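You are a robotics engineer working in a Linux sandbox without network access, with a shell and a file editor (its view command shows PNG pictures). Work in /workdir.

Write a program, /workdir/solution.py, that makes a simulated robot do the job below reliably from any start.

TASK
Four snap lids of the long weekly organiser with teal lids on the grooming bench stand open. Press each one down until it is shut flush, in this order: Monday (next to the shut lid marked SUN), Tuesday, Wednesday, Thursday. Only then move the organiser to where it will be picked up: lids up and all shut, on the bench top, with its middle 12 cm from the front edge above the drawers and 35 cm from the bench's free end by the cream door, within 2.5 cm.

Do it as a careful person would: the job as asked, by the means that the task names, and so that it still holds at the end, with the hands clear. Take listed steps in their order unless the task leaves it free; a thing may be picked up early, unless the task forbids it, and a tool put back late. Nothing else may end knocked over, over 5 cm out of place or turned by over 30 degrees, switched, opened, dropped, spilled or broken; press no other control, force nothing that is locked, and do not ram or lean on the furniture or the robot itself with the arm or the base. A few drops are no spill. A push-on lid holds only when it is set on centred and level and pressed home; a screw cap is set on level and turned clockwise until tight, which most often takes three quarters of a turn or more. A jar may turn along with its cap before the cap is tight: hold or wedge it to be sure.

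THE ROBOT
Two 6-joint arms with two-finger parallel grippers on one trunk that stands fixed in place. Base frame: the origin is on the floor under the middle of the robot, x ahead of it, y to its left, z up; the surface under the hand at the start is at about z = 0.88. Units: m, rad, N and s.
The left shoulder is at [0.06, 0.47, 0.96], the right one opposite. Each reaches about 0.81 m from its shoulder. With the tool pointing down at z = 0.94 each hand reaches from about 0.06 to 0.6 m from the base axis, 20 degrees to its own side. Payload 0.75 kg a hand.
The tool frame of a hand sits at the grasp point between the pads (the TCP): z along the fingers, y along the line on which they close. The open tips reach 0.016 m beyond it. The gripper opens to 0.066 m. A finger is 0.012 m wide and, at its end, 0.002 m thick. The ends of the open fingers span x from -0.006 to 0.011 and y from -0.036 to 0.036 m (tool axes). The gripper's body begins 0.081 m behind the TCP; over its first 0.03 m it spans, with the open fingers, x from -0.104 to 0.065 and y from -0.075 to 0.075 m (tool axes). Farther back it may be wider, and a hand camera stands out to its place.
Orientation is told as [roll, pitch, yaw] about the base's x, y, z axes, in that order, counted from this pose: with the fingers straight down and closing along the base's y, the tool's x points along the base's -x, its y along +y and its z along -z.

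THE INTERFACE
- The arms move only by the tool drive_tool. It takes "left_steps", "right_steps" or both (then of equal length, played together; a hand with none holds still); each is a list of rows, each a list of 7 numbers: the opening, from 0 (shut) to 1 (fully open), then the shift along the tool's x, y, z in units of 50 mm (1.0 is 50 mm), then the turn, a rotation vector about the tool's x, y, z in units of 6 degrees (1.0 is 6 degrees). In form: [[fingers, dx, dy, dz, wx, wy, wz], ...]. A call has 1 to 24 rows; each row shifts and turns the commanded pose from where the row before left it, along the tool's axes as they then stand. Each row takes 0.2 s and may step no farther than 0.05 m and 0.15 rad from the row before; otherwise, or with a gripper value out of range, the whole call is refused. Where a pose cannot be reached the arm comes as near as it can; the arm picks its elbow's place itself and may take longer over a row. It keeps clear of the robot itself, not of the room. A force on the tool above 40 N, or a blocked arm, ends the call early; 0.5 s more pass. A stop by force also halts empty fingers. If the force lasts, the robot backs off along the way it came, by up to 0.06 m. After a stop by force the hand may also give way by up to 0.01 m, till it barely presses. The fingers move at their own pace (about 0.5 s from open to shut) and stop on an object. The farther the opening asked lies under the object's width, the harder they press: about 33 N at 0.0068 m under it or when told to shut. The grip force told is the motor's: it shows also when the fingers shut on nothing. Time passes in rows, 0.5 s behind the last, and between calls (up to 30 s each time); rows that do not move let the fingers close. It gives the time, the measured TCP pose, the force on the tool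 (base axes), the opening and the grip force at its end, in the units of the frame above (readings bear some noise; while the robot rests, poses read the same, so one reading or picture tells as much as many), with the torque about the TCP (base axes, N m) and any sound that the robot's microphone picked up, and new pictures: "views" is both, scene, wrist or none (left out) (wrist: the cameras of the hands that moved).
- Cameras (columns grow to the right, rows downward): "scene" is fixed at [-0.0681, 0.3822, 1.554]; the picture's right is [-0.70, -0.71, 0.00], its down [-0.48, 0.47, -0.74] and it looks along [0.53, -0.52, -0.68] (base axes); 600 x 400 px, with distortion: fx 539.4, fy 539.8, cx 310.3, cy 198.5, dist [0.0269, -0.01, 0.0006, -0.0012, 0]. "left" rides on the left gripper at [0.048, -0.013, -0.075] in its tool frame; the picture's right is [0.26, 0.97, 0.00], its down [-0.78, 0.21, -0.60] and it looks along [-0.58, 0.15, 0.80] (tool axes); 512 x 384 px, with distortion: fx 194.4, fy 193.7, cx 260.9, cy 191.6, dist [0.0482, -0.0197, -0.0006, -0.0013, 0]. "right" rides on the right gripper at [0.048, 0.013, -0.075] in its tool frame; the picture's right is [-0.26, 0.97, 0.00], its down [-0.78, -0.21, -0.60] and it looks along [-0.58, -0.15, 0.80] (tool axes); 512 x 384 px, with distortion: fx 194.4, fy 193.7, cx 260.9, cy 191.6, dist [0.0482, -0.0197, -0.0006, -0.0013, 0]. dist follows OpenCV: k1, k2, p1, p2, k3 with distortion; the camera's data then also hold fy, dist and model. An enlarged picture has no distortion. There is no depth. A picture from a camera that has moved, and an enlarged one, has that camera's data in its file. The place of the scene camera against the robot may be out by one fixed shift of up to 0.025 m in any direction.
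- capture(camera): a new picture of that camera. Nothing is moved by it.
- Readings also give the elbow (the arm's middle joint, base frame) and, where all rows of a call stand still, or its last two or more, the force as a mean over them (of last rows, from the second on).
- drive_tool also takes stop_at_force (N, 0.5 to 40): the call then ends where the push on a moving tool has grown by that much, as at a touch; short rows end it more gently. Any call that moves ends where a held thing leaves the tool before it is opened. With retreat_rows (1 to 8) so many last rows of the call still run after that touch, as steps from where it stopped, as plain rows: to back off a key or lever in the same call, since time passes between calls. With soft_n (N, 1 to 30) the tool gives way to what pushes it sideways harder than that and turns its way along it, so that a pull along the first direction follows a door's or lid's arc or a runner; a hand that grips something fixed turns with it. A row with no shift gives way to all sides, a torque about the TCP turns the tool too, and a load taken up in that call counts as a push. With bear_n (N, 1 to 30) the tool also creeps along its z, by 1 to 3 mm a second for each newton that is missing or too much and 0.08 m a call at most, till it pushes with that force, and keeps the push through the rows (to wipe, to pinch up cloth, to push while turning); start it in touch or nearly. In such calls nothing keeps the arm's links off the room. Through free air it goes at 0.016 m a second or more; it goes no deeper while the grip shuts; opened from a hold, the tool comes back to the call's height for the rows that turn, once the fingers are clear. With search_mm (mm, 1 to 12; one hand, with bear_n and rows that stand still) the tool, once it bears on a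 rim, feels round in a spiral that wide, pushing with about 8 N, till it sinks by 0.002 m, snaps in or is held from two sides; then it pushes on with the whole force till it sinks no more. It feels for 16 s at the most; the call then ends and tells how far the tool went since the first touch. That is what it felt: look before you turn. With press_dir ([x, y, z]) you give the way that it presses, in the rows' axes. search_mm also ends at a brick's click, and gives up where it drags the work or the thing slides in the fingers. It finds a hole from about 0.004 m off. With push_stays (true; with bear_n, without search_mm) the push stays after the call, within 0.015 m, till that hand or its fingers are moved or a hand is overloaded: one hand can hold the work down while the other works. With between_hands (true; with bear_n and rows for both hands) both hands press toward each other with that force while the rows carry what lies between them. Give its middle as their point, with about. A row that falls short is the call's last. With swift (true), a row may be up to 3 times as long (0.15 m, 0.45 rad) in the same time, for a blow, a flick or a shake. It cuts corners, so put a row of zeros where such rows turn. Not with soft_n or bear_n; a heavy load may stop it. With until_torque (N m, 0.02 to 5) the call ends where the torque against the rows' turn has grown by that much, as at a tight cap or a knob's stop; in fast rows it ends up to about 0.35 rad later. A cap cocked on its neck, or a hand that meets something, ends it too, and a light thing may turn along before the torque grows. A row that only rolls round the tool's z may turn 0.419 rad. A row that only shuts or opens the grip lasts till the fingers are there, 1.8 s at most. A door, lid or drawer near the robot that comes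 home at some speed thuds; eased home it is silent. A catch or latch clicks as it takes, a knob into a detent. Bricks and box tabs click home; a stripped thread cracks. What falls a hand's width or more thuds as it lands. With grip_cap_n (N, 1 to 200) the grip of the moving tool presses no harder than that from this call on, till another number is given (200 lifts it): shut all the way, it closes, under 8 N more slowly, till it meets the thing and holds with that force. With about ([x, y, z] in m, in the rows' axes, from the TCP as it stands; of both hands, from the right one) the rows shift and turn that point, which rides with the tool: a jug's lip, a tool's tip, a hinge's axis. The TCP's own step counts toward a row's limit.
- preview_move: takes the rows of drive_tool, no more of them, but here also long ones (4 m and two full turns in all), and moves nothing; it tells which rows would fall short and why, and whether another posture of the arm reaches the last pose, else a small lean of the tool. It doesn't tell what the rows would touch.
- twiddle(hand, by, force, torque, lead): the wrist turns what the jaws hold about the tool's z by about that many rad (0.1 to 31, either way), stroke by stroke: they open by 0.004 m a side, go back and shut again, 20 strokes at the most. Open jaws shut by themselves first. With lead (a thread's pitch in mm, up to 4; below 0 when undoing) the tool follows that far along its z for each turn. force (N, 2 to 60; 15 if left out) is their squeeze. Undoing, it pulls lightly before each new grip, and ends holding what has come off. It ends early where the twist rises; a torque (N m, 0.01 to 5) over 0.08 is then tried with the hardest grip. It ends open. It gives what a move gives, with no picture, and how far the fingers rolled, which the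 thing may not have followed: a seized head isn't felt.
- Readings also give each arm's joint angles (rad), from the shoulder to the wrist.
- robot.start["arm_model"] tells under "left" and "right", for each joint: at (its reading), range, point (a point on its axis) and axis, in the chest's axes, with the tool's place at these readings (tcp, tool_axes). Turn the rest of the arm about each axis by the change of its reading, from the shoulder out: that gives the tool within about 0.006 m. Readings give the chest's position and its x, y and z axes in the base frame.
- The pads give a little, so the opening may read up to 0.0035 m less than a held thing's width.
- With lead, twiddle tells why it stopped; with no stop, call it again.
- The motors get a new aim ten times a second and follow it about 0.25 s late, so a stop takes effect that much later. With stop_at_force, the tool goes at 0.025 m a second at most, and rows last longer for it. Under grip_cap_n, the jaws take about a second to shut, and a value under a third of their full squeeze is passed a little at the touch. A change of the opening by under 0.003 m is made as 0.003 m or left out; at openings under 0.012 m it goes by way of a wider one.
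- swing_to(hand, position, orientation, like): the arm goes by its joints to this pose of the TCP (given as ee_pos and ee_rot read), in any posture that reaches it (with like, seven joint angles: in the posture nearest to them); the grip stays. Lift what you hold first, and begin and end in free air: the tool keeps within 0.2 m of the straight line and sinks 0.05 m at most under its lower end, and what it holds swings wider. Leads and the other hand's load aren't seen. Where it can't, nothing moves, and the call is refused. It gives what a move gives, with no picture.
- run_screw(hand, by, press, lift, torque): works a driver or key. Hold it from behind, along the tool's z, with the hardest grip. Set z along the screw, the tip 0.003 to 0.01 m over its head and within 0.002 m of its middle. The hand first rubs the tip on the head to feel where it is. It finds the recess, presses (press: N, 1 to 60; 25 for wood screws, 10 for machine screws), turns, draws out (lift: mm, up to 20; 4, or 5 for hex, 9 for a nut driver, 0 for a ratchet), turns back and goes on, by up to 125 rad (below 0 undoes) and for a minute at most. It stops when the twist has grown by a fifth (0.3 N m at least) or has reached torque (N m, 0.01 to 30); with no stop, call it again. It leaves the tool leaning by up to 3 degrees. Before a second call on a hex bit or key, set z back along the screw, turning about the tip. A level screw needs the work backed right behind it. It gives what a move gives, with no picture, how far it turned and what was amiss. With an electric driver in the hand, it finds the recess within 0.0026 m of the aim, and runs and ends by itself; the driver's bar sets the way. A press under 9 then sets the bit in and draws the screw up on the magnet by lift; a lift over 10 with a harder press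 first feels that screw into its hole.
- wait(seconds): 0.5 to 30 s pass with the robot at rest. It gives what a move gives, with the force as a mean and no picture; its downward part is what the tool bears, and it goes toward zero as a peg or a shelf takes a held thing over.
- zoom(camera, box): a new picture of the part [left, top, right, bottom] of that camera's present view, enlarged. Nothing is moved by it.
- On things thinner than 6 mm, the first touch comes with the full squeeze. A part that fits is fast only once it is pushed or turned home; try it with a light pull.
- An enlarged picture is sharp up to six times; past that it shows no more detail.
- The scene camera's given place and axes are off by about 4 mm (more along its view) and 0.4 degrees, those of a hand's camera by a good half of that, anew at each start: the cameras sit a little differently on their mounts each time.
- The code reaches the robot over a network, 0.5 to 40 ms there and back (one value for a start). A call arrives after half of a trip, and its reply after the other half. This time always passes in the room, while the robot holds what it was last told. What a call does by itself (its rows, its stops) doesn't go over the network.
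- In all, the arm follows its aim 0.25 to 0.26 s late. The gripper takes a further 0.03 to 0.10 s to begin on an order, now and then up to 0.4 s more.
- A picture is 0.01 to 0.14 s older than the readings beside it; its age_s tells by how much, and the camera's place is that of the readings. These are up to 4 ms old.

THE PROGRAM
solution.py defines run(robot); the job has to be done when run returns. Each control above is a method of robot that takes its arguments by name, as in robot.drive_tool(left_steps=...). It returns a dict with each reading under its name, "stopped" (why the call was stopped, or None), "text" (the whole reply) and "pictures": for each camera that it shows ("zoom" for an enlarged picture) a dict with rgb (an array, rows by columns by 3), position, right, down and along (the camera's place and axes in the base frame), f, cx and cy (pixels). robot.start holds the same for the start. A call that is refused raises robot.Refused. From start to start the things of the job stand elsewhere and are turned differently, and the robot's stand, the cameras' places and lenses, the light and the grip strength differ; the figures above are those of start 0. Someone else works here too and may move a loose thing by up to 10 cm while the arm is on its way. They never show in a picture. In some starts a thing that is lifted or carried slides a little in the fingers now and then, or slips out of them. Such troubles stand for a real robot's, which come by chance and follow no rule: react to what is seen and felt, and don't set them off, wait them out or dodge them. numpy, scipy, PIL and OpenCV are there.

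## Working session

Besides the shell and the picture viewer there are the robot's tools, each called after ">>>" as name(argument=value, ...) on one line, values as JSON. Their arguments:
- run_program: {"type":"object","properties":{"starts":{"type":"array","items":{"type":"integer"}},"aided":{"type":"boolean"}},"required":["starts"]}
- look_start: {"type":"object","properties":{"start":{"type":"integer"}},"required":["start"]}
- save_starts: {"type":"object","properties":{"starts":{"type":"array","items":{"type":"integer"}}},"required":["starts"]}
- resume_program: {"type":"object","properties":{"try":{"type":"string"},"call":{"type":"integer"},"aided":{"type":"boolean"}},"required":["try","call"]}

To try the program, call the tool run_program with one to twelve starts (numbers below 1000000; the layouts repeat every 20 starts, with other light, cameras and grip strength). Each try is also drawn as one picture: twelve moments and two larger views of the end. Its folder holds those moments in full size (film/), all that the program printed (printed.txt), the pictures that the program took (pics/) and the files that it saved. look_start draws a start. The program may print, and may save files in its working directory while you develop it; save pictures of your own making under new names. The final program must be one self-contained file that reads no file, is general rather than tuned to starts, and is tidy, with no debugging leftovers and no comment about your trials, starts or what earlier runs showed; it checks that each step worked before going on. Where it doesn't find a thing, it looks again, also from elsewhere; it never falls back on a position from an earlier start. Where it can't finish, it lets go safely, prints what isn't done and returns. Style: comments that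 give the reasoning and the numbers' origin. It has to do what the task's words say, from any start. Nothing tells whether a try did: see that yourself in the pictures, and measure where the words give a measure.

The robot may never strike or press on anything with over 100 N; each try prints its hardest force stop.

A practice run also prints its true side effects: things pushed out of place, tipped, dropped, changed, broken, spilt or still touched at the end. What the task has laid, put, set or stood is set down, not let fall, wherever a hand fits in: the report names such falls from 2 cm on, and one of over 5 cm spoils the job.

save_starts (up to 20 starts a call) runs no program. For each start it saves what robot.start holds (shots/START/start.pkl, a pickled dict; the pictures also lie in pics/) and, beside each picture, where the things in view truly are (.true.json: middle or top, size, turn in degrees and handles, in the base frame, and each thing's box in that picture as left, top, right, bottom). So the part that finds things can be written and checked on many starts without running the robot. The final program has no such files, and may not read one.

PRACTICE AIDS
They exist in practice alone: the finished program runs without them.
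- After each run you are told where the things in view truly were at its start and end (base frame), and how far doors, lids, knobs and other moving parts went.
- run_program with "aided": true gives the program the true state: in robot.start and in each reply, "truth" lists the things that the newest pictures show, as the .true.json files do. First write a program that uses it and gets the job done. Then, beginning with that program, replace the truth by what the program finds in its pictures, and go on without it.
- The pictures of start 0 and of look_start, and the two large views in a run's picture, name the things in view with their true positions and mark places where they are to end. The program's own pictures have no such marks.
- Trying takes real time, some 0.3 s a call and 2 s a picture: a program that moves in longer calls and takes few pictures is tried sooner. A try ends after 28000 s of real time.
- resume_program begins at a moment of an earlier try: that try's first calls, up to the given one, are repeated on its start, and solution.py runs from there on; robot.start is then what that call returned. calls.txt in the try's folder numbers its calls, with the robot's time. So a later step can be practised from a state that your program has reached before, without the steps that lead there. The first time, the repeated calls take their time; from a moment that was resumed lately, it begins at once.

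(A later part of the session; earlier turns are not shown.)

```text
truly, parts that move: pill organiser monday lid turns from 0 (shut) to 120 (open) degrees: 75 at the start, -0 to 75 on the way, -0 at the end; pill organiser tuesday lid turns from 0 (shut) to 120 (open) degrees: 75 at the start, -0 to 75 on the way, -0 at the end; pill organiser wednesday lid turns from 0 (shut) to 120 (open) degrees: 75 at the start, -0 to 75 on the way, -0 at the end; pill organiser thursday lid turns from 0 (shut) to 120 (open) degrees: 75 at the start, -0 to 75 on the way, -0 at the end; pill organiser saturday lid turns from 0 (shut) to 120 (open) degrees: -0 at the start, -0 to -0 on the way, -0 at the end; pill organiser friday lid turns from 0 (shut) to 120 (open) degrees: -0 at the start, -0 to -0 on the way, -0 at the end; battery tester test button slides from 0 (shut) to 3 (open) mm: -0 at the start, -0 to -0 on the way, -0 at the end; pill organiser sunday lid turns from 0 (shut) to 120 (open) degrees: -0 at the start, -0 to -0 on the way, -0 at the end
Monday is shut
Tuesday is shut
Wednesday is shut
Thursday is shut
the organiser stands 2 mm from its place, all lids shut

start 2336: the program ran to its end; ended at 121 s after 81 calls; force stops 0; side effects: none; picture: runs/027_start2336/film.png
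truly, at the start (base frame, m): pill organiser monday lid middle [0.466, -0.071, 0.928], turned to 75.0 degrees (shut 0.0, open 120.0); pill organiser tuesday lid middle [0.466, -0.103, 0.928], turned to 75.0 degrees (shut 0.0, open 120.0); pill organiser wednesday lid middle [0.466, -0.135, 0.928], turned to 75.0 degrees (shut 0.0, open 120.0); pill organiser thursday lid middle [0.466, -0.167, 0.928], turned to 75.0 degrees (shut 0.0, open 120.0); pill organiser middle [0.449, -0.135, 0.891], turned -90.0 degrees; pill organiser saturday lid middle [0.446, -0.231, 0.904], turned to -0.0 degrees (shut 0.0, open 120.0); pill organiser sunday lid middle [0.446, -0.039, 0.904], turned to -0.0 degrees (shut 0.0, open 120.0); pill organiser friday lid middle [0.446, -0.199, 0.904], turned to -0.0 degrees (shut 0.0, open 120.0); battery tester test button middle [0.606, -0.302, 0.899], slid to -0.0 (shut 0.0, open 0.003); toothbrush head middle [0.666, -0.214, 1.073], turned -90.0 degrees; white aa cell middle [0.6, -0.382, 0.887], turned -175.0 degrees; electric toothbrush button middle [0.653, -0.214, 0.978], slid to -0.0 (shut 0.0, open 0.003); green aa cell middle [0.6, -0.408, 0.887], turned -178.0 degrees; white aa cell middle [0.6, -0.434, 0.887], turned 179.0 degrees; battery tester middle [0.63, -0.28, 0.894], turned -90.0 degrees; green aa cell middle [0.6, -0.46, 0.887], turned 176.0 degrees
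truly, at the end (base frame, m): pill organiser monday lid middle [0.418, -0.187, 0.904], turned to -0.0 degrees (shut 0.0, open 120.0); pill organiser tuesday lid middle [0.418, -0.219, 0.904], turned to -0.0 degrees (shut 0.0, open 120.0); pill organiser wednesday lid middle [0.417, -0.251, 0.904], turned to -0.0 degrees (shut 0.0, open 120.0); pill organiser thursday lid middle [0.417, -0.283, 0.904], turned to -0.0 degrees (shut 0.0, open 120.0); pill organiser middle [0.42, -0.251, 0.891], turned -91.0 degrees; pill organiser saturday lid middle [0.416, -0.347, 0.904], turned to -0.0 degrees (shut 0.0, open 120.0); pill organiser friday lid middle [0.417, -0.315, 0.904], turned to -0.0 degrees (shut 0.0, open 120.0); green aa cell middle [0.6, -0.46, 0.887], turned 176.0 degrees; yellow wax tablet middle [0.6, -0.59, 0.886], turned -180.0 degrees; white aa cell middle [0.6, -0.434, 0.887], turned 179.0 degrees; green aa cell middle [0.6, -0.408, 0.887], turned -178.0 degrees; pink wax tablet middle [0.6, -0.64, 0.886], turned -180.0 degrees; white aa cell middle [0.6, -0.382, 0.887], turned -175.0 degrees; yellow wax tablet middle [0.6, -0.69, 0.886], turned -180.0 degrees; pill organiser sunday lid middle [0.419, -0.155, 0.904], turned to -0.0 degrees (shut 0.0, open 120.0); battery tester test button middle [0.606, -0.302, 0.899], slid to -0.0 (shut 0.0, open 0.003)
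truly, parts that move: pill organiser monday lid turns from 0 (shut) to 120 (open) degrees: 75 at the start, -0 to 75 on the way, -0 at the end; pill organiser tuesday lid turns from 0 (shut) to 120 (open) degrees: 75 at the start, -0 to 75 on the way, -0 at the end; pill organiser wednesday lid turns from 0 (shut) to 120 (open) degrees: 75 at the start, -0 to 75 on the way, -0 at the end; pill organiser thursday lid turns from 0 (shut) to 120 (open) degrees: 75 at the start, -0 to 75 on the way, -0 at the end; pill organiser saturday lid turns from 0 (shut) to 120 (open) degrees: -0 at the start, -0 to -0 on the way, -0 at the end; pill organiser sunday lid turns from 0 (shut) to 120 (open) degrees: -0 at the start, -0 to -0 on the way, -0 at the end; pill organiser friday lid turns from 0 (shut) to 120 (open) degrees: -0 at the start, -0 to -0 on the way, -0 at the end; battery tester test button slides from 0 (shut) to 3 (open) mm: -0 at the start, -0 to -0 on the way, -0 at the end
Monday is shut
Tuesday is shut
Wednesday is shut
Thursday is shut
the organiser stands 0 mm from its place, all lids shut

start 2357: the program ran to its end; ended at 134 s after 94 calls; force stops 0; side effects: none; picture: runs/027_start2357/film.png
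truly, at the start (base frame, m): pill organiser monday lid middle [0.426, 0.023, 0.928], turned to 75.0 degrees (shut 0.0, open 120.0); pill organiser tuesday lid middle [0.426, -0.009, 0.928], turned to 75.0 degrees (shut 0.0, open 120.0); pill organiser wednesday lid middle [0.426, -0.041, 0.928], turned to 75.0 degrees (shut 0.0, open 120.0); pill organiser thursday lid middle [0.426, -0.073, 0.928], turned to 75.0 degrees (shut 0.0, open 120.0); pill organiser middle [0.409, -0.041, 0.891], turned -90.0 degrees; pill organiser sunday lid middle [0.406, 0.055, 0.904], turned to -0.0 degrees (shut 0.0, open 120.0); pill organiser saturday lid middle [0.406, -0.137, 0.904], turned to -0.0 degrees (shut 0.0, open 120.0); pill organiser friday lid middle [0.406, -0.105, 0.904], turned to -0.0 degrees (shut 0.0, open 120.0); battery tester test button middle [0.556, -0.202, 0.899], slid to -0.0 (shut 0.0, open 0.003); toothbrush head middle [0.616, -0.087, 1.073], turned -90.0 degrees; electric toothbrush button middle [0.603, -0.087, 0.978], slid to -0.0 (shut 0.0, open 0.003); night guard middle [0.555, -0.001, 0.886], turned -160.0 degrees; white aa cell middle [0.55, -0.282, 0.887], turned -175.0 degrees; battery tester middle [0.58, -0.18, 0.894], turned -90.0 degrees; green aa cell middle [0.55, -0.308, 0.887], turned -178.0 degrees; electric toothbrush middle [0.62, -0.087, 0.966], turned -90.0 degrees
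truly, at the end (base frame, m): pill organiser monday lid middle [0.366, -0.09, 0.904], turned to -0.0 degrees (shut 0.0, open 120.0); pill organiser tuesday lid middle [0.365, -0.122, 0.904], turned to -0.0 degrees (shut 0.0, open 120.0); pill organiser wednesday lid middle [0.365, -0.154, 0.904], turned to -0.0 degrees (shut 0.0, open 120.0); pill organiser thursday lid middle [0.364, -0.186, 0.904], turned to -0.0 degrees (shut 0.0, open 120.0); pill organiser middle [0.368, -0.154, 0.891], turned -91.0 degrees; pink wax tablet middle [0.55, -0.54, 0.886], turned 180.0 degrees; yellow wax tablet middle [0.55, -0.49, 0.886], turned 180.0 degrees; pill organiser saturday lid middle [0.364, -0.25, 0.904], turned to -0.0 degrees (shut 0.0, open 120.0); yellow wax tablet middle [0.55, -0.59, 0.886], turned 180.0 degrees; pill organiser friday lid middle [0.364, -0.218, 0.904], turned to -0.0 degrees (shut 0.0, open 120.0); gel pot cap middle [0.54, -0.7, 0.898], turned -90.0 degrees; green aa cell middle [0.55, -0.36, 0.887], turned 176.0 degrees; red gel pot middle [0.54, -0.7, 0.89], turned -90.0 degrees; white aa cell middle [0.55, -0.334, 0.887], turned 179.0 degrees; green aa cell middle [0.55, -0.308, 0.887], turned -178.0 degrees; wax warmer dial middle [0.648, -0.522, 0.916], turned to 0.0 degrees (shut 0.0, open 180.0)
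truly, parts that move: pill organiser monday lid turns from 0 (shut) to 120 (open) degrees: 75 at the start, -0 to 75 on the way, -0 at the end; pill organiser tuesday lid turns from 0 (shut) to 120 (open) degrees: 75 at the start, -0 to 75 on the way, -0 at the end; pill organiser wednesday lid turns from 0 (shut) to 120 (open) degrees: 75 at the start, -0 to 75 on the way, -0 at the end; pill organiser thursday lid turns from 0 (shut) to 120 (open) degrees: 75 at the start, -0 to 75 on the way, -0 at the end; pill organiser sunday lid turns from 0 (shut) to 120 (open) degrees: -0 at the start, -0 to -0 on the way, -0 at the end; pill organiser saturday lid turns from 0 (shut) to 120 (open) degrees: -0 at the start, -0 to -0 on the way, -0 at the end; pill organiser friday lid turns from 0 (shut) to 120 (open) degrees: -0 at the start, -0 to -0 on the way, -0 at the end; battery tester test button slides from 0 (shut) to 3 (open) mm: -0 at the start, -0 to -0 on the way, -0 at the end
Monday is shut
Tuesday is shut
Wednesday is shut
Thursday is shut
the organiser stands 4 mm from its place, all lids shut

start 2378: the program ran to its end; ended at 119 s after 83 calls; force stops 0; side effects: none; picture: runs/027_start2378/film.png
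truly, at the start (base frame, m): pill organiser monday lid middle [0.43, -0.036, 0.928], turned to 75.0 degrees (shut 0.0, open 120.0); pill organiser tuesday lid middle [0.43, -0.068, 0.928], turned to 75.0 degrees (shut 0.0, open 120.0); pill organiser wednesday lid middle [0.43, -0.1, 0.928], turned to 75.0 degrees (shut 0.0, open 120.0); pill organiser thursday lid middle [0.43, -0.132, 0.928], turned to 75.0 degrees (shut 0.0, open 120.0); pill organiser middle [0.413, -0.1, 0.891], turned -90.0 degrees; pill organiser saturday lid middle [0.41, -0.196, 0.904], turned to -0.0 degrees (shut 0.0, open 120.0); pill organiser friday lid middle [0.41, -0.164, 0.904], turned to -0.0 degrees (shut 0.0, open 120.0); toothbrush head middle [0.616, -0.177, 1.073], turned -90.0 degrees; electric toothbrush button middle [0.603, -0.177, 0.978], slid to -0.0 (shut 0.0, open 0.003); battery tester test button middle [0.556, -0.302, 0.899], slid to -0.0 (shut 0.0, open 0.003); white aa cell middle [0.55, -0.382, 0.887], turned -175.0 degrees; battery tester middle [0.58, -0.28, 0.894], turned -90.0 degrees; green aa cell middle [0.55, -0.408, 0.887], turned -178.0 degrees; electric toothbrush middle [0.62, -0.177, 0.966], turned -90.0 degrees; pill organiser sunday lid middle [0.41, -0.004, 0.904], turned to -0.0 degrees (shut 0.0, open 120.0); white aa cell middle [0.55, -0.434, 0.887], turned 179.0 degrees
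truly, at the end (base frame, m): pill organiser monday lid middle [0.37, -0.191, 0.904], turned to -0.0 degrees (shut 0.0, open 120.0); pill organiser tuesday lid middle [0.37, -0.223, 0.904], turned to -0.0 degrees (shut 0.0, open 120.0); pill organiser wednesday lid middle [0.37, -0.255, 0.904], turned to -0.0 degrees (shut 0.0, open 120.0); pill organiser thursday lid middle [0.37, -0.287, 0.904], turned to -0.0 degrees (shut 0.0, open 120.0); pill organiser middle [0.373, -0.255, 0.891], turned -91.0 degrees; pill organiser saturday lid middle [0.369, -0.351, 0.904], turned to -0.0 degrees (shut 0.0, open 120.0); pill organiser friday lid middle [0.369, -0.319, 0.904], turned to -0.0 degrees (shut 0.0, open 120.0); green aa cell middle [0.55, -0.46, 0.887], turned 176.0 degrees; yellow wax tablet middle [0.55, -0.59, 0.886], turned -180.0 degrees; white aa cell middle [0.55, -0.434, 0.887], turned 179.0 degrees; green aa cell middle [0.55, -0.408, 0.887], turned -178.0 degrees; pink wax tablet middle [0.55, -0.64, 0.886], turned -180.0 degrees; white aa cell middle [0.55, -0.382, 0.887], turned -175.0 degrees; yellow wax tablet middle [0.55, -0.69, 0.886], turned -180.0 degrees; battery tester test button middle [0.556, -0.302, 0.899], slid to -0.0 (shut 0.0, open 0.003); wax warmer dial middle [0.648, -0.622, 0.916], turned to 0.0 degrees (shut 0.0, open 180.0)
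truly, parts that move: pill organiser monday lid turns from 0 (shut) to 120 (open) degrees: 75 at the start, 0 to 75 on the way, -0 at the end; pill organiser tuesday lid turns from 0 (shut) to 120 (open) degrees: 75 at the start, -0 to 75 on the way, -0 at the end; pill organiser wednesday lid turns from 0 (shut) to 120 (open) degrees: 75 at the start, -0 to 75 on the way, -0 at the end; pill organiser thursday lid turns from 0 (shut) to 120 (open) degrees: 75 at the start, -0 to 75 on the way, -0 at the end; pill organiser saturday lid turns from 0 (shut) to 120 (open) degrees: -0 at the start, -0 to -0 on the way, -0 at the end; pill organiser friday lid turns from 0 (shut) to 120 (open) degrees: -0 at the start, -0 to -0 on the way, -0 at the end; electric toothbrush button slides from 0 (shut) to 3 (open) mm: -0 at the start, -0 to -0 on the way, -0 at the end; battery tester test button slides from 0 (shut) to 3 (open) mm: -0 at the start, -0 to -0 on the way, -0 at the end
Monday is shut
Tuesday is shut
Wednesday is shut
Thursday is shut
the organiser stands 5 mm from its place, all lids shut

start 2399: the program ran to its end; ended at 144 s after 97 calls; force stops 0; side effects: none; picture: runs/027_start2399/film.png
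truly, at the start (base frame, m): pill organiser monday lid middle [0.408, 0.059, 0.928], turned to 75.0 degrees (shut 0.0, open 120.0); pill organiser tuesday lid middle [0.408, 0.027, 0.928], turned to 75.0 degrees (shut 0.0, open 120.0); pill organiser wednesday lid middle [0.408, -0.005, 0.928], turned to 75.0 degrees (shut 0.0, open 120.0); pill organiser thursday lid middle [0.408, -0.037, 0.928], turned to 75.0 degrees (shut 0.0, open 120.0); pill organiser middle [0.391, -0.005, 0.891], turned -90.0 degrees; grooming bench top [0.55, -1.018, 0.88], turned -180.0 degrees; pill organiser saturday lid middle [0.388, -0.101, 0.904], turned to -0.0 degrees (shut 0.0, open 120.0); pill organiser friday lid middle [0.388, -0.069, 0.904], turned to -0.0 degrees (shut 0.0, open 120.0); toothbrush head middle [0.616, -0.084, 1.073], turned -90.0 degrees; battery tester test button middle [0.556, -0.202, 0.899], slid to -0.0 (shut 0.0, open 0.003); electric toothbrush button middle [0.603, -0.084, 0.978], slid to -0.0 (shut 0.0, open 0.003); pill organiser sunday lid middle [0.388, 0.091, 0.904], turned to -0.0 degrees (shut 0.0, open 120.0); white aa cell middle [0.55, -0.282, 0.887], turned -175.0 degrees; battery tester middle [0.58, -0.18, 0.894], turned -90.0 degrees; green aa cell middle [0.55, -0.308, 0.887], turned -178.0 degrees; electric toothbrush middle [0.62, -0.084, 0.966], turned -90.0 degrees
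truly, at the end (base frame, m): pill organiser monday lid middle [0.364, -0.083, 0.904], turned to -0.0 degrees (shut 0.0, open 120.0); pill organiser tuesday lid middle [0.365, -0.115, 0.904], turned to -0.0 degrees (shut 0.0, open 120.0); pill organiser wednesday lid middle [0.365, -0.147, 0.904], turned to -0.0 degrees (shut 0.0, open 120.0); pill organiser thursday lid middle [0.365, -0.179, 0.904], turned to -0.0 degrees (shut 0.0, open 120.0); pill organiser middle [0.368, -0.147, 0.891], turned -90.0 degrees; grooming bench top [0.55, -1.018, 0.88], turned -180.0 degrees; pink wax tablet middle [0.55, -0.54, 0.886], turned -180.0 degrees; yellow wax tablet middle [0.55, -0.49, 0.886], turned -180.0 degrees; pill organiser saturday lid middle [0.365, -0.243, 0.904], turned to -0.0 degrees (shut 0.0, open 120.0); yellow wax tablet middle [0.55, -0.59, 0.886], turned -180.0 degrees; gel pot cap middle [0.54, -0.7, 0.898], turned -90.0 degrees; pill organiser friday lid middle [0.365, -0.211, 0.904], turned to -0.0 degrees (shut 0.0, open 120.0); green aa cell middle [0.55, -0.36, 0.887], turned 176.0 degrees; red gel pot middle [0.54, -0.7, 0.89], turned -90.0 degrees; white aa cell middle [0.55, -0.334, 0.887], turned 179.0 degrees; green aa cell middle [0.55, -0.308, 0.887], turned -178.0 degrees
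truly, parts that move: pill organiser monday lid turns from 0 (shut) to 120 (open) degrees: 75 at the start, 0 to 75 on the way, -0 at the end; pill organiser tuesday lid turns from 0 (shut) to 120 (open) degrees: 75 at the start, -0 to 75 on the way, -0 at the end; pill organiser wednesday lid turns from 0 (shut) to 120 (open) degrees: 75 at the start, -0 to 75 on the way, -0 at the end; pill organiser thursday lid turns from 0 (shut) to 120 (open) degrees: 75 at the start, -0 to 75 on the way, -0 at the end; pill organiser saturday lid turns from 0 (shut) to 120 (open) degrees: -0 at the start, -0 to -0 on the way, -0 at the end; pill organiser friday lid turns from 0 (shut) to 120 (open) degrees: -0 at the start, -0 to -0 on the way, -0 at the end; battery tester test button slides from 0 (shut) to 3 (open) mm: -0 at the start, -0 to -0 on the way, -0 at the end; electric toothbrush button slides from 0 (shut) to 3 (open) mm: -0 at the start, -0 to -0 on the way, -0 at the end
Monday is shut
Tuesday is shut
Wednesday is shut
Thursday is shut
the organiser stands 5 mm from its place, all lids shut
```

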